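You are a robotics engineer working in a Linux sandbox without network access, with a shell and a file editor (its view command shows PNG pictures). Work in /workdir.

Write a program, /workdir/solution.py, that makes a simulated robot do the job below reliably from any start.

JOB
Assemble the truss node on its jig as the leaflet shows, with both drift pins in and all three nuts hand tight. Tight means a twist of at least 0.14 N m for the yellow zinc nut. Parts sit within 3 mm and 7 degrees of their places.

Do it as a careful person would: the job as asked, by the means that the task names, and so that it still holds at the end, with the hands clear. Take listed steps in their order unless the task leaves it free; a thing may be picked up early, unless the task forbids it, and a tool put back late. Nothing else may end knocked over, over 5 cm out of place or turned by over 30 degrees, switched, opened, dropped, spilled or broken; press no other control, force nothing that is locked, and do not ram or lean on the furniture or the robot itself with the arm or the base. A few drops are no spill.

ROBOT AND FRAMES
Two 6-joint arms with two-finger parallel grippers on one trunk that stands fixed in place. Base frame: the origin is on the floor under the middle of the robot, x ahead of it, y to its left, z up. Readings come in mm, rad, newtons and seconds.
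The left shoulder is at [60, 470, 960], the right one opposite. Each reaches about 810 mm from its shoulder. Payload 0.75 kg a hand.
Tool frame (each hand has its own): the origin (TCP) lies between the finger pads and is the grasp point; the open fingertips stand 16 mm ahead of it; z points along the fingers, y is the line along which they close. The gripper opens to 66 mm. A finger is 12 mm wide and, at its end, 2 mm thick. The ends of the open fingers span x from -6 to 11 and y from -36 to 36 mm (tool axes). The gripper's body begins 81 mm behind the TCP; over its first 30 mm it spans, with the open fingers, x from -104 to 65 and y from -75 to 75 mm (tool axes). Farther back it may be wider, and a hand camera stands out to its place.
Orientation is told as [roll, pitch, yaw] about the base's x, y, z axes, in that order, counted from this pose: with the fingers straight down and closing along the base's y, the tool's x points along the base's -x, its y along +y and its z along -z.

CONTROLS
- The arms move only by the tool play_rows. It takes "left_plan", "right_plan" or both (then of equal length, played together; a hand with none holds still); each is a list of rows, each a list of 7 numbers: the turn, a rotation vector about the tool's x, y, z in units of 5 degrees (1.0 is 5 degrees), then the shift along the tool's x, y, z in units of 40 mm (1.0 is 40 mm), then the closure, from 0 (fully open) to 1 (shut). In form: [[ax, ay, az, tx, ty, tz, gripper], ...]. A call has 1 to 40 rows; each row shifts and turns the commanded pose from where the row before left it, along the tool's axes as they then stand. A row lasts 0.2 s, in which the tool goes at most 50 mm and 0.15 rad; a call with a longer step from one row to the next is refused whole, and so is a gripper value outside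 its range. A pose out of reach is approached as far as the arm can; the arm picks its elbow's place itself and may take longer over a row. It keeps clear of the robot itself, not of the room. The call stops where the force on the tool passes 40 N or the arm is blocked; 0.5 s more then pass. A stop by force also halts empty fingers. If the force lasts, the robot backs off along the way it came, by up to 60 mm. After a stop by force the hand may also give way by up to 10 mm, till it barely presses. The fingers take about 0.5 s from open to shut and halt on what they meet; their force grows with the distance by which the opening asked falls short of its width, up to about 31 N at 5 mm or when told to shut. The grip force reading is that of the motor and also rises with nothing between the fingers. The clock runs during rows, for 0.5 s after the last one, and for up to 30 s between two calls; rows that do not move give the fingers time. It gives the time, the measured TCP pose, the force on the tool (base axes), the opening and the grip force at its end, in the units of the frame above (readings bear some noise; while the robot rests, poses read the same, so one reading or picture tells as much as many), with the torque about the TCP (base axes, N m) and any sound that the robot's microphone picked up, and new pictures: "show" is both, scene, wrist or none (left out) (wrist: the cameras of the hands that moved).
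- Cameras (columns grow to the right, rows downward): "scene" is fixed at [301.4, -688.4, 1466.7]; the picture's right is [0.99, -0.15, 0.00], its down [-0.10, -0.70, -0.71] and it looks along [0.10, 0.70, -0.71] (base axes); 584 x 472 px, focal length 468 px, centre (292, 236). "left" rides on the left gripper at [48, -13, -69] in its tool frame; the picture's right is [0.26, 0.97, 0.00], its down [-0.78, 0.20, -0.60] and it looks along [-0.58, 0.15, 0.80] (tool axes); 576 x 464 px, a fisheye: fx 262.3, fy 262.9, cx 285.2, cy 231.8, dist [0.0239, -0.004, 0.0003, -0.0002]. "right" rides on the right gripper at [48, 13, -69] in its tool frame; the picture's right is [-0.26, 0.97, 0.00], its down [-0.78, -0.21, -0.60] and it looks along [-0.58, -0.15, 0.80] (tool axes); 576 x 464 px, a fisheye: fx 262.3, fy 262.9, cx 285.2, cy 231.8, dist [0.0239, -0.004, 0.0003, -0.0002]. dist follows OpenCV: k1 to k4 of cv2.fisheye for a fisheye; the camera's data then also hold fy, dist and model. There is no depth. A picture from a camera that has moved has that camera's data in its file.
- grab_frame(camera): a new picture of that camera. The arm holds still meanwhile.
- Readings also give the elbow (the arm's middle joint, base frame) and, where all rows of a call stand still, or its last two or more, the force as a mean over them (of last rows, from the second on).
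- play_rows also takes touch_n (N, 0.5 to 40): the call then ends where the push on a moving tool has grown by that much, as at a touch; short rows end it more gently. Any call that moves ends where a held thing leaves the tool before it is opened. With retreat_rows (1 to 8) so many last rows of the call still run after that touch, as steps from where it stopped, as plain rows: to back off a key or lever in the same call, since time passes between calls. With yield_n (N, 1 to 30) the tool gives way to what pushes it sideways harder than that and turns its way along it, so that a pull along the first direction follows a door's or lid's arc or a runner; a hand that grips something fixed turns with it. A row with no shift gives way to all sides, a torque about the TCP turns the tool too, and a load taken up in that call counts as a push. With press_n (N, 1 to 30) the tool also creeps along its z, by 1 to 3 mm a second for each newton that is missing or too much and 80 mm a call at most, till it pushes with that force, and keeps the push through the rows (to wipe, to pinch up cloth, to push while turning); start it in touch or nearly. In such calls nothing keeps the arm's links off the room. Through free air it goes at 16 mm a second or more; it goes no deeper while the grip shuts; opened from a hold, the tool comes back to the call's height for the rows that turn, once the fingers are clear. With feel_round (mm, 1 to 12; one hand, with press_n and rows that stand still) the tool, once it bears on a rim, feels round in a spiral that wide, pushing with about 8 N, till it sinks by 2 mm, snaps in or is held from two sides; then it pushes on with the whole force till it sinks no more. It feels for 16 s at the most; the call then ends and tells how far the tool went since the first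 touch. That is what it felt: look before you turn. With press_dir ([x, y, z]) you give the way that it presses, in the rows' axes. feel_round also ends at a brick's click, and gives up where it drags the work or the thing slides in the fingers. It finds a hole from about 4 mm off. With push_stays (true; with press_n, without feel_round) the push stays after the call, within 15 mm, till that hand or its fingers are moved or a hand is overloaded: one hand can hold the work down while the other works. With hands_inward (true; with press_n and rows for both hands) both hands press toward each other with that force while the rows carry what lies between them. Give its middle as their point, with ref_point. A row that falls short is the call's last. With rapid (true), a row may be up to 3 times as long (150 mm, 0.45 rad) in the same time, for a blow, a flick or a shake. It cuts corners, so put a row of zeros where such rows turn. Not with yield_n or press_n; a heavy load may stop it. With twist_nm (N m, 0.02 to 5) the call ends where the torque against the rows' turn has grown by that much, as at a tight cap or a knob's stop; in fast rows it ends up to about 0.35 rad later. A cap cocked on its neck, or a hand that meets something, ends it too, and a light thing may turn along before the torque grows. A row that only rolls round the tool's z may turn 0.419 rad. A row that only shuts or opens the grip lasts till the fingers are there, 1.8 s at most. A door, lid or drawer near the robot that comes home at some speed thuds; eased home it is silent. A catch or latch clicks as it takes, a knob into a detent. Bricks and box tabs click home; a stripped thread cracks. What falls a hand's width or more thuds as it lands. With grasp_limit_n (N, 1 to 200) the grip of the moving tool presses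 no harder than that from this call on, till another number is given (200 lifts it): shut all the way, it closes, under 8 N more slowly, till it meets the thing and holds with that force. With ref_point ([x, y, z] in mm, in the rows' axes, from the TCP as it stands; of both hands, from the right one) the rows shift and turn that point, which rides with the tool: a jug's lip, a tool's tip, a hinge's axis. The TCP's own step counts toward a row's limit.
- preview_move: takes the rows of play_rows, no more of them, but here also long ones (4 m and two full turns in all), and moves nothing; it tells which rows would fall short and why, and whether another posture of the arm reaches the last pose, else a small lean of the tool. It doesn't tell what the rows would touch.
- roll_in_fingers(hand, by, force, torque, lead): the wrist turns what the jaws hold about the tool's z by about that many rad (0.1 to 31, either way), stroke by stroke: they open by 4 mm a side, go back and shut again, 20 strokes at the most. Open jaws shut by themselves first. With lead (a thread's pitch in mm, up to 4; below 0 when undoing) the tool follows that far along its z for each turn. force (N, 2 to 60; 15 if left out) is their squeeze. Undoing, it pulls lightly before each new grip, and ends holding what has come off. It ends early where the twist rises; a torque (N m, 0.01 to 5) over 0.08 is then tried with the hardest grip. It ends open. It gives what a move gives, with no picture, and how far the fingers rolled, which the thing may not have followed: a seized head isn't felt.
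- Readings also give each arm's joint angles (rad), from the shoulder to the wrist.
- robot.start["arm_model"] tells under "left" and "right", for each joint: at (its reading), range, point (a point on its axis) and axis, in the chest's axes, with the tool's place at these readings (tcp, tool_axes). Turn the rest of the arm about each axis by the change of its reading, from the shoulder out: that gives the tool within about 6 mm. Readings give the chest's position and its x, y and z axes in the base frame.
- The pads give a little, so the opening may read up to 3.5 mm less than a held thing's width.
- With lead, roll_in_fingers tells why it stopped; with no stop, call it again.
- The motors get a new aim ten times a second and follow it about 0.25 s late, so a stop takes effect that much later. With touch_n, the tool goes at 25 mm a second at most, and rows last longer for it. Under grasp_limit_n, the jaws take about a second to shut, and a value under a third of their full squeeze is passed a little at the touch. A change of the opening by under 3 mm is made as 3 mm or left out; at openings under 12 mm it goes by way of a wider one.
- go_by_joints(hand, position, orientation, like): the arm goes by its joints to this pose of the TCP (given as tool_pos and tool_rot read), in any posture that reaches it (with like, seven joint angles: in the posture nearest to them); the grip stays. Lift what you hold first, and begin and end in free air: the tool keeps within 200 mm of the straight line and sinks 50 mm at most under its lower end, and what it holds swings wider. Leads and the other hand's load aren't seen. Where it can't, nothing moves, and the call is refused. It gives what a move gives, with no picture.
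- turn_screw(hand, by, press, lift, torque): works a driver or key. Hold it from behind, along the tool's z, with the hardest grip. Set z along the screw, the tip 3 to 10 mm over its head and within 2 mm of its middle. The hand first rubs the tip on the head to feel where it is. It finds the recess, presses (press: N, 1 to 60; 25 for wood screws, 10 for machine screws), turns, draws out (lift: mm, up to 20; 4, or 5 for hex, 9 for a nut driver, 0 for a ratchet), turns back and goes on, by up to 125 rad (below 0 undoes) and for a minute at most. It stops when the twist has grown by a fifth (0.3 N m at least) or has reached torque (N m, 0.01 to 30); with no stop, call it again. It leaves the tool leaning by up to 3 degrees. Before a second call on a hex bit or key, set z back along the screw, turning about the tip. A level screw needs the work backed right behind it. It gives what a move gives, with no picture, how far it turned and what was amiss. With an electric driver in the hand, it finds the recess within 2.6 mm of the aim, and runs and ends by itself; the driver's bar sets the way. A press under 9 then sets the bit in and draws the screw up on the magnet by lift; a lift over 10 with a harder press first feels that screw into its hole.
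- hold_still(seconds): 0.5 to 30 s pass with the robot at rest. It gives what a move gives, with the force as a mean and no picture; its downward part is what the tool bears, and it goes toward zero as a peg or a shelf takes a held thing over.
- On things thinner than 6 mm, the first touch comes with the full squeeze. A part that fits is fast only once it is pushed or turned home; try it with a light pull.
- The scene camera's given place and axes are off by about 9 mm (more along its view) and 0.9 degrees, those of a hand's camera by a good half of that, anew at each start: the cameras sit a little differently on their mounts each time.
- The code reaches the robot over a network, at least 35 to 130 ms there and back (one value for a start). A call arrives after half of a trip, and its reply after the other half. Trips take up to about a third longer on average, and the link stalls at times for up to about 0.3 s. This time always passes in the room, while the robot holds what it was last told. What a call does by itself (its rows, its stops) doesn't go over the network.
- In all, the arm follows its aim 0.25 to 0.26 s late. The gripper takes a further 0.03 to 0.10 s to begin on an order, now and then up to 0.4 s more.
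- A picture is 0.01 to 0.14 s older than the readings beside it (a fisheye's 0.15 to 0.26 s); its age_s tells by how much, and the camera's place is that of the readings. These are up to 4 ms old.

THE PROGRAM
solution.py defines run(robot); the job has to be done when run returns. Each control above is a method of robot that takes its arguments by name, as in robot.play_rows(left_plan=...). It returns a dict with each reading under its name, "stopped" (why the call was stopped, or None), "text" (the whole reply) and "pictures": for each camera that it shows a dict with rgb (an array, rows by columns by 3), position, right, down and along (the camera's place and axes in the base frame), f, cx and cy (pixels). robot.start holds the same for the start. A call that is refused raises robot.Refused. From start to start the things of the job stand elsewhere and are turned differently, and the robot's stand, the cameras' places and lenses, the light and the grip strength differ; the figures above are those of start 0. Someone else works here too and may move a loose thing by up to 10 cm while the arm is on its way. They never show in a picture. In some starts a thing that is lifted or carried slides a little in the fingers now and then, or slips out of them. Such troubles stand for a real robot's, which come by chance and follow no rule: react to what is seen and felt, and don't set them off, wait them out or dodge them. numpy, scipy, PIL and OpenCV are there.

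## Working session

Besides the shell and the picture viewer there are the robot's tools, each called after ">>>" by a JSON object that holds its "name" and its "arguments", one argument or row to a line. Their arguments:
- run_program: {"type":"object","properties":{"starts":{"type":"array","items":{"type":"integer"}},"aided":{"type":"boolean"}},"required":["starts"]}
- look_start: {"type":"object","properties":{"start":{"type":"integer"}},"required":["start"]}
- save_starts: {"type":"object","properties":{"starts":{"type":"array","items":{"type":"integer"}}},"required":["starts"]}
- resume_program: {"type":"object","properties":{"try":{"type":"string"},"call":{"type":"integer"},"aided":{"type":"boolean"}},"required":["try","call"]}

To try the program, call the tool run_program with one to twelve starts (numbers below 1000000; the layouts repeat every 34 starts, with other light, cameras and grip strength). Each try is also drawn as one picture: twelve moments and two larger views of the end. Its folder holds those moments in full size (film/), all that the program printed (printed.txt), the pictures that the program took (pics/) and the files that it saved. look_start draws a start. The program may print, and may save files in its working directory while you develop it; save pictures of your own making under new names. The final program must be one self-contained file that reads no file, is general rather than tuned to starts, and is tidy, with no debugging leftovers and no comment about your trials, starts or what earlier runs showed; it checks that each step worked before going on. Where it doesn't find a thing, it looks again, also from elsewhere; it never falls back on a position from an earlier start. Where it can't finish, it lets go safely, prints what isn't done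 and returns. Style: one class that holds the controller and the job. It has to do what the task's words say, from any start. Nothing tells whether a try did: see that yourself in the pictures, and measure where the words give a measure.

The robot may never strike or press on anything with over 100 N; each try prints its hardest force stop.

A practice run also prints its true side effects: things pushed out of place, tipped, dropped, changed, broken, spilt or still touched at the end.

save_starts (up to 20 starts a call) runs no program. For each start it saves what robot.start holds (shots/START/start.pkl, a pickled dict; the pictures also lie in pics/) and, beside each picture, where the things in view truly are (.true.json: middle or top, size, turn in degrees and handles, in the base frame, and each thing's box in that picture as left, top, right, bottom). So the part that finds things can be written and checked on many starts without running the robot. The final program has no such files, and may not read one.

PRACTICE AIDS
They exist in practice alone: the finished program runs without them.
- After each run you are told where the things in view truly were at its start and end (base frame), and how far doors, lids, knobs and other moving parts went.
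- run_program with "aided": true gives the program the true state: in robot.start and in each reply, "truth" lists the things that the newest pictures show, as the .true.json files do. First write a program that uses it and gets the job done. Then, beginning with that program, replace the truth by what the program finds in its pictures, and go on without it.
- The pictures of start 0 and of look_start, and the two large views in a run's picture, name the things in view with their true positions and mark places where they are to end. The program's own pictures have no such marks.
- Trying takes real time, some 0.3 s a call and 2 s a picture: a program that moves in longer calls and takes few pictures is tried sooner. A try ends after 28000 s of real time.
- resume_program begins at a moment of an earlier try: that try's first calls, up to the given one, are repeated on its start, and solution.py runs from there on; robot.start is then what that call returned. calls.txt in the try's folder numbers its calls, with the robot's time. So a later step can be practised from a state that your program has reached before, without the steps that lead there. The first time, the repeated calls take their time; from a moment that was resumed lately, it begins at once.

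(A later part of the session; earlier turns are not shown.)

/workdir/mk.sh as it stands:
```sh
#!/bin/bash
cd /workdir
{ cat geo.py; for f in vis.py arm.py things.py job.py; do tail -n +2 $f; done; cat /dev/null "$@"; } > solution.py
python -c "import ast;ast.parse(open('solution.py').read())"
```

```bash
cd /workdir && cat vis.py arm.py
```

```text
from geo import *


# ---------------------------------------------------------------- pictures

def make_view(picture, gains=1):
    """A fisheye picture with its lens and the camera's pose as the robot gives it."""
    axes = Rotation.from_matrix(np.array([picture['right'], picture['down'], picture['along']]).T).as_matrix()
    return Record(rgb=cv2.GaussianBlur(picture['rgb'].astype(np.float32), (0, 0), 0.7) * gains,
                  centre=np.array([picture['cx'], picture['cy']]), focal=np.array([picture['f'], picture['fy']]),
                  bend=np.r_[picture['dist'][::-1], 1], frame=pose(picture['position'], axes),
                  fingers=[], paints=None, open=None)


def project(view, points):
    """Pixels of points given in the camera's frame."""
    radius = np.maximum(np.hypot(points[..., 0], points[..., 1]), 1e-9)
    angle = np.arctan2(radius, points[..., 2])
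    bent = angle * np.polyval(view.bend, np.minimum(angle, 1.6) ** 2)
    return points[..., :2] * (bent / radius)[..., None] * view.focal + view.centre


def rays(view, pixels):
    """Directions of pixels in the camera's frame."""
    flat = (np.asarray(pixels, float) - view.centre) / view.focal
    angle = bent = length(flat)[..., None]
    for _ in range(5):
        angle = bent / np.polyval(view.bend, angle ** 2)
    return np.concatenate([unit(flat) * np.sin(angle), np.cos(angle)], -1)


def sample(image, pixels):
    pixels = np.asarray(pixels, np.float32)
    return cv2.remap(image, pixels[..., 0], pixels[..., 1], cv2.INTER_LINEAR, borderMode=cv2.BORDER_REPLICATE)


def in_picture(view, pixels, border=4):
    height, width = view.rgb.shape[:2]
    inside = ((pixels > border) & (pixels < (width - 1 - border, height - 1 - border))).all(-1)
    return inside & (length(pixels - view.centre) < 283 - border)


def paints(rgb):
    """How much each colour looks like each paint, from 0 to 1, along a new last axis."""
    logs, bright = np.log(rgb + 4), rgb.max(-1)
    red, blue = logs[..., 0] - logs[..., 1], logs[..., 2] - logs[..., 1]
    brassy = -blue - 0.8 * np.maximum(red, -0.15)
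    return np.stack([
        ramp(blue - red, 0.3, 0.6) * ramp(blue, 0.0, 0.12) * ramp(bright, 35, 55),
        ramp(red + 0.6 * blue, 0.2, 0.34) * ramp(bright, 40, 60),
        ramp(brassy, 0.33, 0.5) * ramp(bright, 70, 100),
        np.maximum(ramp(brassy, 0.22, 0.42), ramp(-blue, 0.55, 0.7)) * ramp(bright, 25, 40),
        ramp(np.hypot(red - 0.03, blue + 0.03), 0.27, 0.15) * ramp(bright, 45, 70),
        1 - ramp(bright, 50, 85),
        ramp(np.hypot(red - 0.26, 0.7 * (blue + 0.35)), 0.22, 0.14) * ramp(bright, 45, 70)], -1)


def uncovered(view, hulls, margin):
    """Which pixels lie within the lens's rim and show none of these hulls, given in the camera's frame."""
    height, width = view.rgb.shape[:2]
    pixels = np.stack(np.meshgrid(np.arange(1.5, width, 4), np.arange(1.5, height, 4)), -1)
    behind = hidden(np.zeros(3), 2000 * rays(view, pixels.reshape(-1, 2)), hulls, margin)
    free = in_picture(view, pixels, 3) & ~behind.reshape(pixels.shape[:2])
    return cv2.resize(free.astype(np.float32), (width, height)) > 0.9


def paint_maps(view):
    """The paints of each pixel, and which pixels count: not those of the fingers."""
    if view.paints is None:
        view.paints = paints(view.rgb)
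    if view.open is None:
        view.open = uncovered(view, view.fingers, 1.0)
    return view.paints, view.open


def pixels_at(view, points):
    """Rows and columns of those of the points, given in the base frame, that fall on pixels which count."""
    pixels = project(view, carry(inverse(view.frame), points))
    columns, rows = np.round(pixels[in_picture(view, pixels, 12)]).astype(int).T
    free = paint_maps(view)[1][rows, columns]
    return rows[free], columns[free]


def colours_at(view, points, paint):
    """The colours of those of the points that show this paint."""
    pixels = pixels_at(view, points)
    return view.rgb[pixels][view.paints[pixels][:, paint] > 0.5]


def paint_share(views, points, paint):
    """The share of the points that show this paint, or about a half if the views show few of them."""
    values = np.concatenate([paint_maps(view)[0][pixels_at(view, points)][:, paint] for view in views])
    return (values.sum() + 1) / (len(values) + 2)


def without(view, hulls, margin=2.0):
    """A copy of the view in which the pixels of these hulls, given in the base frame, don't count."""
    free = paint_maps(view)[1] & uncovered(view, moved_hulls(hulls, inverse(view.frame)), margin)
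    return Record(**{**vars(view), 'open': free})


# ---------------------------------------------------------------- finding things by their paint

def make_probe(inside, paint, around=np.zeros((0, 3)), around_paint=BLUE):
    """Points that should show their paint, and points round them that should not."""
    return Record(points=np.vstack([inside, around]),
                  paint=np.r_[np.broadcast_to(paint, len(inside)), np.broadcast_to(around_paint, len(around))],
                  weight=np.r_[np.full(len(inside), 1 / len(inside)), np.full(len(around), -1 / max(len(around), 1))])


def evidence(views, kind, poses):
    """How well the paints of the kind's probe show at each pose, summed over the views: 1 for each perfect match."""
    total, probe = np.zeros(len(poses)), kind.probe
    for view in views:
        maps, free = paint_maps(view)
        pixels = project(view, carry(inverse(view.frame) @ poses, probe.points))
        columns, rows = (np.clip(pixels[..., i] + 0.5, 0, free.shape[1 - i] - 1).astype(int) for i in (0, 1))
        value = (maps[rows, columns, probe.paint] - 0.2 * (probe.weight > 0)) * free[rows, columns]
        total += value @ probe.weight / 0.8
    return total


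def overlap(views, kind, poses):
    """For each pose: the pixels within the kind's silhouette that show its paint, less those that don't."""
    total = np.zeros(len(poses))
    for view in views:
        maps, free = paint_maps(view)
        corners = [project(view, carry(inverse(view.frame) @ poses, hull.corners)) for hull in kind.shape.hulls]
        low = np.clip(np.hstack(corners).min((0, 1)), 0, np.array(free.shape[::-1]) - 1).astype(int)
        high = np.maximum(np.hstack(corners).max((0, 1)).astype(int), low) + 1
        window = np.s_[low[1]:high[1], low[0]:high[0]]
        gain = (2 * maps[window][..., kind.paint] - 1) * free[window]
        for index, pieces in enumerate(zip(*(np.round(piece - low).astype(np.int32) for piece in corners))):
            mask = np.zeros(gain.shape, np.uint8)
            for piece in pieces:
                cv2.fillConvexPoly(mask, cv2.convexHull(piece), 1)
            total[index] += cv2.mean(gain, mask)[0] * cv2.countNonZero(mask)
    return total


def climb(rate, views, kind, start, doubt, random, rounds=6, count=150):
    """The pose near the start that rates best, by evidence or by overlap, and its rating."""
    best, score = start, rate(views, kind, start[None])[0]
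    for _ in range(rounds):
        twists = random.normal(size=(count, 6)) @ np.linalg.cholesky(doubt).T
        scores = rate(views, kind, start @ from_twist(twists))
        leaders = np.argsort(-scores)[:count // 8]
        if scores[leaders[0]] > score:
            best, score = start @ from_twist(twists[leaders[0]]), scores[leaders[0]]
        start = start @ from_twist(twists[leaders].mean(0))
        doubt = 0.25 * doubt + 0.75 * twists[leaders].T @ twists[leaders] / len(leaders)
    return best, score


def painted_spots(view, paint, low, high, area, count, random):
    """Points between two heights behind each patch of this paint that could be part of a thing of this area."""
    maps, free = paint_maps(view)
    _, _, stats, centres = cv2.connectedComponentsWithStats(((maps[..., paint] > 0.5) & free).astype(np.uint8))
    eye, sizes = place_of(view.frame), stats[1:, cv2.CC_STAT_AREA]
    dip = -(rays(view, centres[1:]) @ view.frame[2, :3])
    seen = sizes * ((eye[2] - low) / np.maximum(dip, 0.1) / view.focal[0]) ** 2
    patches = np.repeat(1 + np.flatnonzero((dip > 0.3) & (sizes >= 12) & (seen > area / 12) & (seen < 4 * area)), count)
    pixels = centres[patches] + stats[patches, 2:4] * random.normal(0, 0.12, (len(patches), 2))
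    directions = rays(view, pixels) @ view.frame[:3, :3].T
    return eye + directions * ((random.uniform(low, high, len(patches)) - eye[2]) / directions[:, 2])[:, None]


# ---------------------------------------------------------------- fitting things to their edges

def outline(view, shape, placed, blockers=()):
    """The shape's edge points that the camera can see, their pixels and the outward normals in the picture."""
    eye = place_of(inverse(placed))
    sight = unit(eye - shape.points)
    front_a, front_b = (sight * shape.face_a).sum(1), (sight * shape.face_b).sum(1)
    rim = (front_a > 0) != (front_b > 0)
    keep = np.flatnonzero(rim | shape.crease & (front_a > 0))
    points = carry(placed, shape.points[keep])
    pixels = project(view, points)
    seen = in_picture(view, pixels) & (points[:, 2] > 5)
    keep, points, pixels = keep[seen], points[seen], pixels[seen]
    seen = ~hidden(eye, shape.points[keep] + 0.3 * sight[keep], shape.hulls, -0.05)
    seen &= ~hidden(np.zeros(3), points * 0.99, blockers, 0.5)
    keep, points, pixels = keep[seen], points[seen], pixels[seen]
    ahead = project(view, points + 0.1 * shape.tangent[keep] @ placed[:3, :3].T) - pixels
    normals = unit(ahead[:, ::-1] * (1, -1))
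    outward = np.where(rim[keep, None] & ~shape.crease[keep, None], shape.face_a[keep] + shape.face_b[keep],
                       np.where(front_a[keep, None] > 0, shape.face_b[keep], shape.face_a[keep]))
    outside = project(view, points + 0.1 * outward @ placed[:3, :3].T) - pixels
    return keep, pixels, normals * np.sign((outside * normals).sum(1))[:, None]


def edge_scores(view, shape, keep, pixels, normals, reach):
    """How well each half-pixel step along each normal looks like that edge."""
    steps = np.arange(-2 * reach - 5, 2 * reach + 6) * 0.5
    line = pixels[:, None] + normals[:, None] * steps[:, None]
    side = normals[:, None, ::-1] * (1, -1)
    rgb = (sample(view.rgb, line + side) + sample(view.rgb, line) + sample(view.rgb, line - side)) / 3
    kinds = paints(rgb)
    own = np.take_along_axis(kinds, shape.paint[keep, None, None], 2)[..., 0]
    slope = length(rgb[:, 7:-3] - rgb[:, 3:-7])
    strength = slope / (slope + 12 + 0.1 * rgb[:, 5:-5].max(2))
    differs = np.where(shape.crease[keep, None], 1 - 0.4 * own[:, 10:],
                       (1 - own[:, 10:]) * (1 - 0.8 * kinds[:, 10:, DARK]))
    score = strength * own[:, :-10] * differs * in_picture(view, line[:, 5:-5], 2)
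    return steps[5:-5], score, slope


def find_edges(view, shape, keep, pixels, normals, reach):
    """Distance along each normal to the best matching edge, and how far to trust it."""
    steps, score, slope = edge_scores(view, shape, keep, pixels, normals, reach + 1)
    peak = (slope[:, 1:-1] >= slope[:, :-2]) & (slope[:, 1:-1] > slope[:, 2:])
    score = score[:, 1:-1] * peak
    best = (score * np.exp(-0.5 * (steps[1:-1] / (0.8 * reach)) ** 2)).argmax(1)
    rows = np.arange(len(best))
    before, at, after = (slope[rows, best + i] for i in range(3))
    offset = steps[best + 1] + 0.25 * (after - before) / np.maximum(2 * at - before - after, 1e-3)
    return np.clip(offset, -reach - 1, reach + 1), ramp(score[rows, best], 0.08, 0.45)


def edge_jacobian(view, placed, points, normals):
    """Change of each point's distance along its normal with a twist of the shape."""
    inside = carry(placed, points)
    base = project(view, inside)
    slope = np.stack([((project(view, inside + 0.01 * axis) - base) * normals).sum(1) * 100
                      for axis in placed[:3, :3].T], 1)
    return np.c_[slope, np.cross(points, slope)]


def track(view, shape, guess, doubt, blockers=(), reaches=(12, 8, 5, 3, 2), start=None):
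    """Fits the shape's pose in the camera's frame to the picture's edges, from a guess with this covariance."""
    placed, prior = guess if start is None else start, np.linalg.inv(doubt)
    fit = Record(placed=guess, doubt=doubt, count=0.0, share=0.0, seen=0)
    for reach in reaches:
        keep, pixels, normals = outline(view, shape, placed, blockers)
        if len(keep) < 6:
            break
        offset, trust = find_edges(view, shape, keep, pixels, normals, reach)
        jacobian = edge_jacobian(view, placed, shape.points[keep], normals)
        away, step = to_twist(inverse(placed) @ guess), np.zeros(6)
        for width in np.geomspace(reach, max(0.5, reach / 6), 5):
            weight = trust / (1 + ((offset - jacobian @ step) / width) ** 2) ** 2
            weight /= (width + 0.3) ** 2 * max(1, np.sqrt(weight.sum() / 25))
            after = np.linalg.inv((jacobian.T * weight) @ jacobian + prior)
            step = after @ ((jacobian.T * weight) @ offset + prior @ away)
        placed = placed @ from_twist(step)
        count = (trust * (np.abs(offset - jacobian @ step) < 1)).sum()
        fit = Record(placed=placed, doubt=after, count=count, share=count / len(keep), seen=len(keep))
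    return fit


def absorb(doubt, slope, expected, guess, fit):
    """Kalman step of a state that moves a shape's pose by this slope: its change and its new covariance."""
    gain = doubt @ slope.T @ np.linalg.inv(expected)
    after = doubt - gain @ (expected - fit.doubt) @ gain.T
    return gain @ to_twist(inverse(guess) @ fit.placed), (after + after.T) / 2
from vis import *


# ---------------------------------------------------------------- the arms

DOWN = rot_y(np.pi)
UPPER_ARM, ELBOW_OFFSET, FOREARM, HAND = 300.0, 59.5, 300.0, 199.72
ELBOW_BEND = np.arctan2(ELBOW_OFFSET, UPPER_ARM)
JOINTS_LOW = np.array([-1.2, -0.9, 0.55, -2.4, 0.15, -2.88])
JOINTS_HIGH = np.array([1.6, 1.19, 2.6, 2.4, 2.1, 2.88])
TIP = np.array([3.4, 0, 15.8])
WIDEST = 66.0
SHOULDER_LIMIT = 14.6  # N m: with more weight on it the shoulder can hold and lower the arm, but not lift it


def forward(arm, joints):
    """The tool's pose at these joint angles (or at each row of them)."""
    waist, shoulder, elbow, roll, pitch, spin = np.moveaxis(joints, -1, 0)
    return (shift(*arm.shoulder) @ rot_z(-arm.side * waist) @ rot_y(shoulder) @ shift(ELBOW_OFFSET, 0, UPPER_ARM)
            @ rot_y(elbow) @ shift(z=FOREARM) @ rot_z(-arm.side * roll) @ rot_y(pitch) @ rot_z(-arm.side * spin)
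            @ shift(z=HAND))


def backward(arm, tool):
    """Joint angles for tool poses, elbow up; a pose out of reach gives an elbow just beyond its limit."""
    wrist = place_of(tool) - HAND * tool[..., :3, 2] - arm.shoulder
    upper = np.hypot(UPPER_ARM, ELBOW_OFFSET)
    cosine = (length(wrist) ** 2 - upper ** 2 - FOREARM ** 2) / (2 * upper * FOREARM)
    bend = np.arccos(np.clip(cosine, -1, np.cos(JOINTS_LOW[2] - ELBOW_BEND - 0.07)))
    bearing = np.arctan2(wrist[..., 1], wrist[..., 0])
    upper_pitch = (np.arctan2(length(wrist[..., :2]), wrist[..., 2])
                   - np.arctan2(FOREARM * np.sin(bend), upper + FOREARM * np.cos(bend)))
    rest = rot_y(-upper_pitch - bend) @ rot_z(-bearing) @ tool
    return np.stack([-arm.side * bearing, upper_pitch - ELBOW_BEND, bend + ELBOW_BEND,
                     -arm.side * np.arctan2(rest[..., 1, 2], rest[..., 0, 2]),
                     np.arccos(np.clip(rest[..., 2, 2], -1, 1)),
                     -arm.side * np.arctan2(rest[..., 2, 1], -rest[..., 2, 0])], -1)


def tool_jacobian(arm, joints):
    """The tool's twist, in its own axes, for a change of each joint."""
    tools = forward(arm, joints + np.vstack([np.zeros(6), 1e-5 * np.eye(6)]))
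    return to_twist(inverse(tools[0]) @ tools[1:]).T * 1e5


def weights(arm, joints, mass):
    """The torques on the joints, in N m, from the arm's own weight and from a mass in kg at the tool."""
    joints = joints[..., None, :] + np.vstack([np.zeros(6), 1e-5 * np.eye(6)])
    tools = forward(arm, joints)
    elbow = UPPER_ARM * np.cos(joints[..., 1]) - ELBOW_OFFSET * np.sin(joints[..., 1])
    wrist, tool = tools[..., 2, 3] - HAND * tools[..., 2, 2], tools[..., 2, 3]
    moments = 1.16 * elbow + 1.135 * wrist + 0.46 * tool, mass * tool
    return [981 * (moment[..., 1:] - moment[..., :1]) for moment in moments]


def shoulder_load(arm, joints, mass):
    return -sum(weights(arm, joints, mass))[..., 1]


def sag(arm, joints):
    """How far the motors' aims must lead the joints to bear the weight."""
    own, load = weights(arm, joints, arm.load)
    return (own * (0, 2.15, 1.7, 5, 5, 0) + load * (0, 4.5, 6, 10, 10, 0)) / 1000


def friction(arm, joints):
    """How much further the aims must lead to make the joints move."""
    borne = np.abs(sum(weights(arm, joints, arm.load)))
    return arm.stickiness * ((2.4, 0, 0, 2.3, 2.5, 2.5) + borne * (0, 1.55, 1.5, 2.5, 2.5, 0) + 0.2) / 1000


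def read_joints(arm, reply):
    """Joint angles from a reply, sharpened by the tool's pose, which is given more finely."""
    joints = np.delete(reply[arm.name + '_joint angles'], 2)
    axes = Rotation.from_euler('xyz', reply[arm.name + '_tool_rot']).as_matrix()
    error = to_twist(inverse(forward(arm, joints)) @ pose(reply[arm.name + '_tool_pos'], axes) @ DOWN)
    weight = np.repeat([0.01, 1], 3)
    rows = np.vstack([tool_jacobian(arm, joints) * weight[:, None], np.eye(6)])
    return joints + np.linalg.lstsq(rows, np.r_[error * weight, np.zeros(6)], rcond=None)[0]


def strain(joints):
    """Cost of a posture: it rises near the limits and near a straight elbow or wrist, and is endless beyond them."""
    room = np.minimum(joints - JOINTS_LOW, JOINTS_HIGH - joints)
    closeness = ramp(room, np.array([0.2, 0.1, 0.3, 1.2, 0.4, 0.5]), 0)
    cost = (closeness ** 2 + 4 * closeness ** 10).sum(-1)
    return np.where((room > 0).all(-1), cost + 0.03 * np.abs(joints[..., 5]), np.inf)


def stand_room(tools):
    """How far the hand, taken as two balls, is from the front edge of the robot's own stand."""
    centres = carry(tools, [(0, 0, -106), (-92, 0, -110)])
    return (length(np.maximum(centres[..., ::2] - (160, 815), 0)) - (101, 46)).min(-1)


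def make_finger():
    """The finger on the tool's +y side, shut: a wedge with a round bulge at its root, and the carriage behind."""
    wedge = solid([ring([(-22.7, 6.0), (19.5, 6.0), (19.7, 27.5), (-22.7, 27.5)], -42),
                   ring([(-1.6, 0.07), (8.45, 0.07), (8.25, 1.9), (-1.6, 1.9)], TIP[2])], DARK, step=2)
    across, along = circle(1.0).T
    bulge = solid([np.c_[16.35 + 9.85 * across, 6.85 - along, -50.15 + 9.85 * along],
                   np.c_[16.35 + 11.05 * across, 25.2 + 1.2 * across - 0.35 * along, -50.15 + 11.05 * along]], DARK)
    bulge.paint = np.where(bulge.points[:, 0] > 17, DARK, BLUE)
    out = join(wedge, bulge)
    out.hulls += solid([ring(oblong(-28, 27, 8, 26), -85), ring(oblong(-23, 20, 6, 26), -42)], DARK).hulls
    return out


FINGER = make_finger()
FINGER_POINTS = np.vstack([FINGER.hulls[0].corners, thinned(FINGER.points[FINGER.points[:, 2] > -15], 5),
                           thinned(FINGER.points[FINGER.points[:, 2] <= -15], 12)])
BODY_POINTS = np.vstack([grid((-30, 0, 35), np.linspace(-75, 75, 7), [-78]), grid((38, 66), (-34, 0, 34), [-60]),
                         grid((-106, -80, -55), (-42, 0, 42), [-81]), grid((-106, 66), (-50, 50), [-135])])


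def fingers(width):
    return join(moved(FINGER, shift(y=width / 2)), moved(FINGER, shift(y=-width / 2) @ np.diag([1.0, -1, 1, 1])))


def hand_points(widths):
    """Points on the hand at this opening, or at each of these."""
    finger = FINGER_POINTS + np.multiply.outer(widths, (0, 0.5, 0))[..., None, :]
    body = np.broadcast_to(BODY_POINTS, np.shape(widths) + BODY_POINTS.shape)
    return np.concatenate([finger, finger * (1, -1, 1), body], -2)


def finger_probe(width):
    """Points on the fingers' edges, set a little inward, and points in the air round their tips."""
    shape = fingers(width)
    outward = unit(shape.face_a + shape.face_b)
    wedge = (shape.paint == DARK) & (shape.points[:, 2] > -38)
    around = (shape.points + 3 * outward)[wedge & (shape.points[:, 2] > -15)]
    return make_probe(thinned((shape.points - outward)[wedge], 4), DARK, thinned(around, 3), DARK)
```

```bash
cd /workdir && ./mk.sh dev.py && cp job.py old/job_v7.py
```

```text
(no output)
```

>>> {"name": "run_program", "arguments": {
  "starts": [170,171,172,173,174,175,176,177,178,179,180,181]
}}

```text
start 170: the program ran to its end; ended at 1368 s after 659 calls; force stops 0; side effects: none; picture: runs/039_start170/film.png
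truly, at the start (base frame, mm): long flat brace middle [318.0, 353.0, 765.0], turned -98.0 degrees; short flat brace middle [402.0, 341.0, 765.0], turned -98.0 degrees; tube strut middle [624.0, 260.0, 757.0], turned 4.0 degrees; drift pin middle [476.0, -295.0, 792.0], turned -95.0 degrees; drift pin middle [469.0, -374.0, 792.0], turned -95.0 degrees; large washer middle [393.0, -269.0, 759.0], turned -95.0 degrees; large washer middle [388.0, -327.0, 759.0], turned -95.0 degrees; large washer middle [383.0, -384.0, 759.0], turned -95.0 degrees; yellow zinc nut middle [495.0, -41.0, 757.0], turned -89.0 degrees; yellow zinc nut middle [626.0, -175.0, 745.0], turned -173.0 degrees; yellow zinc nut middle [529.0, -93.0, 757.0], turned 176.0 degrees; fixings holder middle [390.0, -327.0, 760.0], turned -95.0 degrees; brace rest middle [402.0, 341.0, 750.0], turned -98.0 degrees
truly, at the end (base frame, mm): long flat brace middle [474.0, 93.0, 780.0], turned -135.0 degrees; short flat brace middle [463.0, -122.0, 780.0], turned 135.0 degrees; tube strut middle [495.0, -20.0, 780.0], turned -91.0 degrees; drift pin middle [519.0, 139.0, 794.0], turned 30.0 degrees; drift pin middle [499.0, -157.0, 795.0], turned -47.0 degrees; large washer middle [435.0, -19.0, 785.0], turned -114.0 degrees; large washer middle [428.0, 48.0, 785.0], turned -144.0 degrees; large washer middle [427.0, -86.0, 785.0], turned -146.0 degrees; yellow zinc nut middle [427.0, -87.0, 792.0], turned -76.0 degrees; yellow zinc nut middle [427.0, 47.0, 792.0], turned -146.0 degrees; yellow zinc nut middle [435.0, -20.0, 792.0], turned -132.0 degrees; brace rest middle [402.0, 341.0, 750.0], turned -98.0 degrees; fixings holder middle [390.0, -327.0, 760.0], turned -95.0 degrees
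twist 0.2
twist 0.48
twist 0.49
The truss node is assembled.

start 171: the program ran to its end; ended at 1517 s after 679 calls; force stops 0; side effects: none; picture: runs/039_start171/film.png
truly, at the start (base frame, mm): long flat brace middle [394.0, 380.0, 765.0], turned -84.0 degrees; short flat brace middle [478.0, 389.0, 765.0], turned -84.0 degrees; tube strut middle [422.0, 248.0, 757.0], turned 89.0 degrees; drift pin middle [590.0, -222.0, 792.0], turned -90.0 degrees; drift pin middle [590.0, -302.0, 792.0], turned -90.0 degrees; large washer middle [505.0, -204.0, 759.0], turned -90.0 degrees; large washer middle [505.0, -262.0, 759.0], turned -90.0 degrees; large washer middle [505.0, -320.0, 759.0], turned -90.0 degrees; yellow zinc nut middle [576.0, -148.0, 757.0], turned 179.0 degrees; yellow zinc nut middle [334.0, -89.0, 745.0], turned 58.0 degrees; yellow zinc nut middle [381.0, -418.0, 745.0], turned 120.0 degrees; fixings holder middle [507.0, -262.0, 760.0], turned -90.0 degrees; brace rest middle [478.0, 389.0, 750.0], turned -84.0 degrees
truly, at the end (base frame, mm): long flat brace middle [523.0, 142.0, 780.0], turned -135.0 degrees; short flat brace middle [513.0, -73.0, 780.0], turned -45.0 degrees; tube strut middle [546.0, 29.0, 780.0], turned -90.0 degrees; drift pin middle [569.0, 189.0, 795.0], turned -168.0 degrees; drift pin middle [549.0, -108.0, 795.0], turned -85.0 degrees; large washer middle [486.0, 30.0, 785.0], turned -115.0 degrees; large washer middle [478.0, 96.0, 785.0], turned -70.0 degrees; large washer middle [478.0, -37.0, 785.0], turned -114.0 degrees; yellow zinc nut middle [477.0, 97.0, 792.0], turned -154.0 degrees; yellow zinc nut middle [485.0, 30.0, 792.0], turned 132.0 degrees; yellow zinc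 nut middle [477.0, -37.0, 792.0], turned 17.0 degrees; brace rest middle [478.0, 389.0, 750.0], turned -84.0 degrees; fixings holder middle [507.0, -262.0, 760.0], turned -90.0 degrees
twist 0.3
twist 0.42
twist 0.35
The truss node is assembled.

start 172: the program ran to its end; ended at 1671 s after 737 calls; force stops 0; side effects: none; picture: runs/039_start172/film.png
truly, at the start (base frame, mm): long flat brace middle [378.0, 401.0, 765.0], turned -90.0 degrees; short flat brace middle [463.0, 401.0, 765.0], turned -90.0 degrees; tube strut middle [655.0, 351.0, 757.0], turned 167.0 degrees; drift pin middle [568.0, -313.0, 792.0], turned -101.0 degrees; drift pin middle [553.0, -392.0, 792.0], turned -101.0 degrees; large washer middle [489.0, -279.0, 759.0], turned -101.0 degrees; large washer middle [477.0, -336.0, 759.0], turned -101.0 degrees; large washer middle [466.0, -393.0, 759.0], turned -101.0 degrees; yellow zinc nut middle [664.0, -159.0, 745.0], turned -176.0 degrees; yellow zinc nut middle [348.0, -120.0, 745.0], turned 65.0 degrees; yellow zinc nut middle [341.0, -186.0, 745.0], turned -150.0 degrees
truly, at the end (base frame, mm): long flat brace middle [524.0, 143.0, 780.0], turned -135.0 degrees; short flat brace middle [513.0, -73.0, 780.0], turned -45.0 degrees; tube strut middle [546.0, 31.0, 780.0], turned -90.0 degrees; drift pin middle [571.0, 189.0, 795.0], turned -176.0 degrees; drift pin middle [549.0, -108.0, 795.0], turned -10.0 degrees; large washer middle [486.0, 31.0, 785.0], turned -111.0 degrees; large washer middle [477.0, 96.0, 785.0], turned -84.0 degrees; large washer middle [478.0, -37.0, 785.0], turned -113.0 degrees; yellow zinc nut middle [477.0, -37.0, 792.0], turned -164.0 degrees; yellow zinc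 nut middle [485.0, 30.0, 792.0], turned 169.0 degrees; yellow zinc nut middle [477.0, 97.0, 792.0], turned -96.0 degrees; brace rest middle [463.0, 401.0, 750.0], turned -90.0 degrees; fixings holder middle [480.0, -336.0, 760.0], turned -101.0 degrees
twist 0.42
the nut isn't where it was
twist 0.44
twist 0.4
The truss node is assembled.

start 173: the program ran to its end; ended at 1444 s after 630 calls; force stops 0; side effects: none; picture: runs/039_start173/film.png
truly, at the start (base frame, mm): long flat brace middle [436.0, 447.0, 765.0], turned -100.0 degrees; short flat brace middle [520.0, 432.0, 765.0], turned -100.0 degrees; tube strut middle [645.0, 444.0, 765.0], turned 70.0 degrees; drift pin middle [557.0, -207.0, 792.0], turned -61.0 degrees; drift pin middle [596.0, -277.0, 792.0], turned -61.0 degrees; large washer middle [474.0, -232.0, 759.0], turned -61.0 degrees; large washer middle [502.0, -283.0, 759.0], turned -61.0 degrees; large washer middle [530.0, -334.0, 759.0], turned -61.0 degrees; yellow zinc nut middle [291.0, -310.0, 745.0], turned -39.0 degrees; yellow zinc nut middle [336.0, -277.0, 745.0], turned 60.0 degrees; yellow zinc nut middle [293.0, -259.0, 745.0], turned 152.0 degrees; fixings holder middle [504.0, -282.0, 760.0], turned -61.0 degrees; brace rest middle [520.0, 432.0, 750.0], turned -100.0 degrees
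truly, at the end (base frame, mm): long flat brace middle [474.0, 194.0, 780.0], turned -135.0 degrees; short flat brace middle [462.0, -22.0, 780.0], turned -45.0 degrees; tube strut middle [494.0, 79.0, 780.0], turned -90.0 degrees; drift pin middle [521.0, 241.0, 795.0], turned -104.0 degrees; drift pin middle [498.0, -58.0, 795.0], turned -49.0 degrees; large washer middle [435.0, 81.0, 785.0], turned -99.0 degrees; large washer middle [427.0, 147.0, 785.0], turned 131.0 degrees; large washer middle [427.0, 14.0, 785.0], turned -133.0 degrees; yellow zinc nut middle [427.0, 147.0, 792.0], turned 73.0 degrees; yellow zinc nut middle [427.0, 13.0, 792.0], turned 36.0 degrees; yellow zinc nut middle [435.0, 80.0, 792.0], turned 110.0 degrees; brace rest middle [520.0, 432.0, 750.0], turned -100.0 degrees; fixings holder middle [504.0, -282.0, 760.0], turned -61.0 degrees
the left arm was stopped in row 7 (left hand): the held thing left the tool; the commanded pose is now the measured one
the right arm was stopped in row 15 (right hand): the held thing left the tool; the commanded pose is now the measured one
twist 0.5
twist 0.55
twist 0.47
The truss node is assembled.

start 174: the program ran to its end; ended at 1560 s after 717 calls; force stops 0; side effects: none; picture: runs/039_start174/film.png
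truly, at the start (base frame, mm): long flat brace middle [333.0, 400.0, 765.0], turned -80.0 degrees; short flat brace middle [417.0, 414.0, 765.0], turned -80.0 degrees; tube strut middle [612.0, 269.0, 757.0], turned -36.0 degrees; drift pin middle [616.0, -163.0, 792.0], turned -90.0 degrees; drift pin middle [616.0, -243.0, 792.0], turned -90.0 degrees; large washer middle [531.0, -145.0, 759.0], turned -90.0 degrees; large washer middle [531.0, -203.0, 759.0], turned -90.0 degrees; large washer middle [531.0, -261.0, 759.0], turned -90.0 degrees; yellow zinc nut middle [465.0, -186.0, 755.0], turned 28.0 degrees; yellow zinc nut middle [373.0, -378.0, 745.0], turned -167.0 degrees; yellow zinc nut middle [279.0, -24.0, 745.0], turned -162.0 degrees; brace rest middle [417.0, 414.0, 750.0], turned -80.0 degrees
truly, at the end (base frame, mm): long flat brace middle [474.0, 193.0, 780.0], turned 45.0 degrees; short flat brace middle [463.0, -22.0, 780.0], turned -45.0 degrees; tube strut middle [496.0, 80.0, 780.0], turned -90.0 degrees; drift pin middle [519.0, 239.0, 795.0], turned -62.0 degrees; drift pin middle [499.0, -57.0, 795.0], turned -50.0 degrees; large washer middle [435.0, 81.0, 785.0], turned -100.0 degrees; large washer middle [428.0, 147.0, 785.0], turned -67.0 degrees; large washer middle [428.0, 13.0, 785.0], turned -97.0 degrees; yellow zinc nut middle [427.0, 147.0, 792.0], turned 85.0 degrees; yellow zinc nut middle [427.0, 13.0, 792.0], turned -23.0 degrees; yellow zinc nut middle [435.0, 80.0, 792.0], turned -111.0 degrees; brace rest middle [417.0, 414.0, 750.0], turned -80.0 degrees; fixings holder middle [534.0, -203.0, 760.0], turned -90.0 degrees
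twist 0.51
twist 0.44
twist 0.36
The truss node is assembled.

start 175: the program ran to its end; ended at 1398 s after 663 calls; force stops 0; side effects: none; picture: runs/039_start175/film.png
truly, at the start (base frame, mm): long flat brace middle [356.0, 325.0, 765.0], turned -70.0 degrees; short flat brace middle [436.0, 354.0, 765.0], turned -70.0 degrees; tube strut middle [626.0, 288.0, 757.0], turned -163.0 degrees; drift pin middle [559.0, -327.0, 792.0], turned -101.0 degrees; drift pin middle [543.0, -405.0, 792.0], turned -101.0 degrees; large washer middle [479.0, -292.0, 759.0], turned -101.0 degrees; large washer middle [468.0, -349.0, 759.0], turned -101.0 degrees; large washer middle [456.0, -406.0, 759.0], turned -101.0 degrees; yellow zinc nut middle [527.0, -211.0, 757.0], turned 45.0 degrees; yellow zinc nut middle [718.0, -359.0, 745.0], turned -74.0 degrees; yellow zinc nut middle [512.0, -516.0, 745.0], turned -124.0 degrees; fixings holder middle [470.0, -350.0, 760.0], turned -101.0 degrees; brace rest middle [436.0, 354.0, 750.0], turned -70.0 degrees
truly, at the end (base frame, mm): long flat brace middle [474.0, 93.0, 780.0], turned 46.0 degrees; short flat brace middle [463.0, -122.0, 780.0], turned 135.0 degrees; tube strut middle [495.0, -19.0, 780.0], turned -90.0 degrees; drift pin middle [519.0, 139.0, 794.0], turned 21.0 degrees; drift pin middle [498.0, -158.0, 794.0], turned -76.0 degrees; large washer middle [436.0, -19.0, 785.0], turned -115.0 degrees; large washer middle [428.0, 48.0, 785.0], turned -123.0 degrees; large washer middle [427.0, -86.0, 785.0], turned -113.0 degrees; yellow zinc nut middle [435.0, -20.0, 792.0], turned 58.0 degrees; yellow zinc nut middle [427.0, -87.0, 792.0], turned -77.0 degrees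; yellow zinc nut middle [427.0, 47.0, 792.0], turned 34.0 degrees; brace rest middle [436.0, 354.0, 750.0], turned -70.0 degrees; fixings holder middle [470.0, -350.0, 760.0], turned -102.0 degrees
twist 0.03
twist 0.39
twist 0.46
twist 0.52
The truss node is assembled.

start 176: the program ran to its end; ended at 1279 s after 622 calls; force stops 0; side effects: none; picture: runs/039_start176/film.png
truly, at the start (base frame, mm): long flat brace middle [394.0, 313.0, 765.0], turned -85.0 degrees; short flat brace middle [479.0, 320.0, 765.0], turned -85.0 degrees; tube strut middle [610.0, 332.0, 764.0], turned -100.0 degrees; drift pin middle [466.0, -289.0, 792.0], turned -90.0 degrees; drift pin middle [466.0, -369.0, 792.0], turned -90.0 degrees; large washer middle [381.0, -271.0, 759.0], turned -90.0 degrees; large washer middle [381.0, -329.0, 759.0], turned -90.0 degrees; large washer middle [381.0, -387.0, 759.0], turned -90.0 degrees; yellow zinc nut middle [644.0, -312.0, 745.0], turned 125.0 degrees; yellow zinc nut middle [390.0, -495.0, 745.0], turned 158.0 degrees; yellow zinc nut middle [420.0, -199.0, 757.0], turned -81.0 degrees; fixings holder middle [384.0, -329.0, 760.0], turned -90.0 degrees; brace rest middle [479.0, 320.0, 750.0], turned -85.0 degrees
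truly, at the end (base frame, mm): long flat brace middle [474.0, 93.0, 780.0], turned 45.0 degrees; short flat brace middle [463.0, -122.0, 780.0], turned 135.0 degrees; tube strut middle [496.0, -19.0, 780.0], turned -90.0 degrees; drift pin middle [519.0, 139.0, 794.0], turned 39.0 degrees; drift pin middle [498.0, -157.0, 795.0], turned -74.0 degrees; large washer middle [436.0, -20.0, 785.0], turned -113.0 degrees; large washer middle [428.0, 48.0, 785.0], turned -124.0 degrees; large washer middle [427.0, -87.0, 785.0], turned -106.0 degrees; yellow zinc nut middle [427.0, 47.0, 792.0], turned 156.0 degrees; yellow zinc nut middle [427.0, -87.0, 792.0], turned -162.0 degrees; yellow zinc nut middle [435.0, -20.0, 792.0], turned -29.0 degrees; fixings holder middle [384.0, -329.0, 760.0], turned -90.0 degrees; brace rest middle [479.0, 320.0, 750.0], turned -85.0 degrees
twist 0.02
twist 0.42
twist 0.35
twist 0.4
The truss node is assembled.

start 177: the program ran to its end; ended at 1395 s after 637 calls; force stops 0; side effects: none; picture: runs/039_start177/film.png
truly, at the start (base frame, mm): long flat brace middle [414.0, 317.0, 765.0], turned -72.0 degrees; short flat brace middle [495.0, 343.0, 765.0], turned -72.0 degrees; tube strut middle [300.0, 235.0, 757.0], turned 3.0 degrees; drift pin middle [537.0, -270.0, 792.0], turned -82.0 degrees; drift pin middle [548.0, -349.0, 792.0], turned -82.0 degrees; large washer middle [451.0, -264.0, 759.0], turned -82.0 degrees; large washer middle [459.0, -321.0, 759.0], turned -82.0 degrees; large washer middle [467.0, -379.0, 759.0], turned -82.0 degrees; yellow zinc nut middle [537.0, -42.0, 757.0], turned 58.0 degrees; yellow zinc nut middle [483.0, -474.0, 745.0], turned 106.0 degrees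; yellow zinc nut middle [356.0, -264.0, 755.0], turned -64.0 degrees; fixings holder middle [461.0, -321.0, 760.0], turned -82.0 degrees; brace rest middle [495.0, 343.0, 750.0], turned -72.0 degrees
truly, at the end (base frame, mm): long flat brace middle [473.0, 93.0, 780.0], turned 45.0 degrees; short flat brace middle [463.0, -122.0, 780.0], turned 135.0 degrees; tube strut middle [496.0, -19.0, 780.0], turned -90.0 degrees; drift pin middle [519.0, 139.0, 794.0], turned -125.0 degrees; drift pin middle [500.0, -157.0, 795.0], turned -56.0 degrees; large washer middle [436.0, -20.0, 785.0], turned -102.0 degrees; large washer middle [428.0, 48.0, 785.0], turned -97.0 degrees; large washer middle [428.0, -87.0, 785.0], turned -113.0 degrees; yellow zinc nut middle [427.0, 47.0, 792.0], turned 116.0 degrees; yellow zinc nut middle [427.0, -87.0, 792.0], turned 157.0 degrees; yellow zinc nut middle [435.0, -20.0, 792.0], turned -51.0 degrees; brace rest middle [495.0, 343.0, 750.0], turned -72.0 degrees; fixings holder middle [461.0, -321.0, 760.0], turned -82.0 degrees
twist 0.41
twist 0.41
twist 0.37
The truss node is assembled.

start 178: the program ran to its end; ended at 1421 s after 609 calls; force stops 0; side effects: none; picture: runs/039_start178/film.png
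truly, at the start (base frame, mm): long flat brace middle [330.0, 408.0, 765.0], turned -98.0 degrees; short flat brace middle [414.0, 396.0, 765.0], turned -98.0 degrees; tube strut middle [535.0, 403.0, 765.0], turned -21.0 degrees; drift pin middle [476.0, -184.0, 792.0], turned -87.0 degrees; drift pin middle [481.0, -264.0, 792.0], turned -87.0 degrees; large washer middle [390.0, -170.0, 759.0], turned -87.0 degrees; large washer middle [393.0, -228.0, 759.0], turned -87.0 degrees; large washer middle [397.0, -286.0, 759.0], turned -87.0 degrees; yellow zinc nut middle [297.0, -307.0, 755.0], turned 159.0 degrees; yellow zinc nut middle [553.0, -289.0, 745.0], turned -143.0 degrees; yellow zinc nut middle [582.0, -127.0, 745.0], turned 30.0 degrees; fixings holder middle [396.0, -228.0, 760.0], turned -87.0 degrees; brace rest middle [414.0, 396.0, 750.0], turned -98.0 degrees
truly, at the end (base frame, mm): long flat brace middle [423.0, 194.0, 780.0], turned 45.0 degrees; short flat brace middle [413.0, -23.0, 780.0], turned -45.0 degrees; tube strut middle [446.0, 79.0, 780.0], turned -90.0 degrees; drift pin middle [469.0, 239.0, 794.0], turned -8.0 degrees; drift pin middle [449.0, -58.0, 795.0], turned -142.0 degrees; large washer middle [386.0, 80.0, 785.0], turned -101.0 degrees; large washer middle [378.0, 147.0, 785.0], turned -69.0 degrees; large washer middle [378.0, 13.0, 785.0], turned -112.0 degrees; yellow zinc nut middle [377.0, 147.0, 792.0], turned 39.0 degrees; yellow zinc nut middle [377.0, 13.0, 792.0], turned -64.0 degrees; yellow zinc nut middle [385.0, 80.0, 792.0], turned 108.0 degrees; brace rest middle [414.0, 396.0, 750.0], turned -98.0 degrees; fixings holder middle [396.0, -228.0, 760.0], turned -87.0 degrees
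twist 0.5
twist 0.02
twist 0.54
twist 0.44
The truss node is assembled.

start 179: the program ran to its end; ended at 1463 s after 878 calls; force stops 0; side effects: none; picture: runs/039_start179/film.png
truly, at the start (base frame, mm): long flat brace middle [448.0, 425.0, 765.0], turned -100.0 degrees; short flat brace middle [532.0, 411.0, 765.0], turned -100.0 degrees; tube strut middle [678.0, 418.0, 763.0], turned -116.0 degrees; drift pin middle [552.0, -193.0, 792.0], turned -90.0 degrees; drift pin middle [552.0, -273.0, 792.0], turned -90.0 degrees; large washer middle [467.0, -175.0, 759.0], turned -90.0 degrees; large washer middle [467.0, -233.0, 759.0], turned -90.0 degrees; large washer middle [467.0, -291.0, 759.0], turned -90.0 degrees; yellow zinc nut middle [736.0, -290.0, 745.0], turned 19.0 degrees; yellow zinc nut middle [293.0, 41.0, 745.0], turned -156.0 degrees; yellow zinc nut middle [441.0, -369.0, 745.0], turned 8.0 degrees; fixings holder middle [469.0, -233.0, 760.0], turned -90.0 degrees; brace rest middle [532.0, 411.0, 750.0], turned -100.0 degrees
truly, at the end (base frame, mm): long flat brace middle [473.0, 193.0, 780.0], turned -135.0 degrees; short flat brace middle [463.0, -23.0, 780.0], turned 136.0 degrees; tube strut middle [494.0, 80.0, 780.0], turned -90.0 degrees; drift pin middle [519.0, 239.0, 794.0], turned -161.0 degrees; drift pin middle [498.0, -58.0, 794.0], turned -66.0 degrees; large washer middle [436.0, 80.0, 785.0], turned -97.0 degrees; large washer middle [428.0, 147.0, 788.0], turned -5.0 degrees; large washer middle [428.0, 147.0, 785.0], turned -53.0 degrees; yellow zinc nut middle [736.0, -290.0, 745.0], turned 19.0 degrees; yellow zinc nut middle [293.0, 41.0, 745.0], turned -156.0 degrees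; yellow zinc nut middle [441.0, -369.0, 745.0], turned 8.0 degrees; brace rest middle [532.0, 411.0, 750.0], turned -100.0 degrees; fixings holder middle [469.0, -233.0, 760.0], turned -90.0 degrees
the washer isn't in the left hand
the washer isn't where it was
no way was found to handle the washer
the washer isn't where it was
the washer isn't where it was
the washer isn't where it was
the washer isn't where it was
the washer isn't where it was
dragged washer
no way was found to handle the washer
the washer isn't where it was
the washer isn't where it was
no way was found to handle the washer
dragged washer
the washer isn't where it was
the washer isn't where it was
the washer isn't where it was
the washer isn't where it was
the washer isn't where it was
Not done: right washer, middle nut, left nut, right nut

start 180: the program ran to its end; ended at 1365 s after 614 calls; force stops 0; side effects: none; picture: runs/039_start180/film.png
truly, at the start (base frame, mm): long flat brace middle [431.0, 245.0, 765.0], turned -103.0 degrees; short flat brace middle [514.0, 227.0, 765.0], turned -103.0 degrees; tube strut middle [322.0, 215.0, 757.0], turned -9.0 degrees; drift pin middle [538.0, -461.0, 792.0], turned -118.0 degrees; drift pin middle [501.0, -532.0, 792.0], turned -118.0 degrees; large washer middle [471.0, -406.0, 759.0], turned -118.0 degrees; large washer middle [444.0, -457.0, 759.0], turned -118.0 degrees; large washer middle [417.0, -508.0, 759.0], turned -118.0 degrees; yellow zinc nut middle [473.0, -227.0, 757.0], turned 62.0 degrees; yellow zinc nut middle [626.0, -466.0, 745.0], turned -107.0 degrees; yellow zinc nut middle [640.0, -180.0, 745.0], turned 148.0 degrees; fixings holder middle [446.0, -458.0, 760.0], turned -118.0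 degrees; brace rest middle [514.0, 227.0, 750.0], turned -103.0 degrees
truly, at the end (base frame, mm): long flat brace middle [474.0, -7.0, 780.0], turned -134.0 degrees; short flat brace middle [463.0, -222.0, 780.0], turned 135.0 degrees; tube strut middle [496.0, -120.0, 780.0], turned -90.0 degrees; drift pin middle [519.0, 39.0, 794.0], turned -27.0 degrees; drift pin middle [498.0, -258.0, 794.0], turned -82.0 degrees; large washer middle [436.0, -120.0, 785.0], turned -127.0 degrees; large washer middle [428.0, -53.0, 785.0], turned -157.0 degrees; large washer middle [428.0, -187.0, 785.0], turned -114.0 degrees; yellow zinc nut middle [435.0, -120.0, 792.0], turned -8.0 degrees; yellow zinc nut middle [427.0, -53.0, 792.0], turned -43.0 degrees; yellow zinc nut middle [427.0, -187.0, 792.0], turned 76.0 degrees; fixings holder middle [446.0, -458.0, 760.0], turned -118.0 degrees; brace rest middle [514.0, 227.0, 750.0], turned -103.0 degrees
twist 0.41
twist 0.39
the nut isn't where it was
twist 0.39
The truss node is assembled.

start 181: the program ran to its end; ended at 1460 s after 627 calls; force stops 0; side effects: none; picture: runs/039_start181/film.png
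truly, at the start (base frame, mm): long flat brace middle [460.0, 472.0, 765.0], turned -95.0 degrees; short flat brace middle [544.0, 465.0, 765.0], turned -95.0 degrees; tube strut middle [682.0, 385.0, 757.0], turned -176.0 degrees; drift pin middle [626.0, -122.0, 792.0], turned -89.0 degrees; drift pin middle [628.0, -202.0, 792.0], turned -89.0 degrees; large washer middle [540.0, -106.0, 759.0], turned -89.0 degrees; large washer middle [542.0, -164.0, 759.0], turned -89.0 degrees; large washer middle [543.0, -222.0, 759.0], turned -89.0 degrees; yellow zinc nut middle [332.0, 82.0, 745.0], turned -143.0 degrees; yellow zinc nut middle [627.0, -299.0, 745.0], turned -43.0 degrees; yellow zinc nut middle [368.0, -119.0, 745.0], turned -121.0 degrees; brace rest middle [544.0, 465.0, 750.0], turned -95.0 degrees
truly, at the end (base frame, mm): long flat brace middle [524.0, 243.0, 780.0], turned -135.0 degrees; short flat brace middle [513.0, 28.0, 780.0], turned 135.0 degrees; tube strut middle [546.0, 129.0, 780.0], turned -90.0 degrees; drift pin middle [569.0, 289.0, 794.0], turned -108.0 degrees; drift pin middle [548.0, -8.0, 794.0], turned -72.0 degrees; large washer middle [486.0, 130.0, 785.0], turned -84.0 degrees; large washer middle [478.0, 197.0, 785.0], turned 139.0 degrees; large washer middle [478.0, 64.0, 785.0], turned -115.0 degrees; yellow zinc nut middle [485.0, 130.0, 792.0], turned -111.0 degrees; yellow zinc nut middle [477.0, 63.0, 792.0], turned -16.0 degrees; yellow zinc nut middle [477.0, 197.0, 792.0], turned -55.0 degrees; brace rest middle [544.0, 465.0, 750.0], turned -95.0 degrees; fixings holder middle [544.0, -164.0, 760.0], turned -89.0 degrees
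twist 0.52
twist 0.4
twist 0.52
The truss node is assembled.
```

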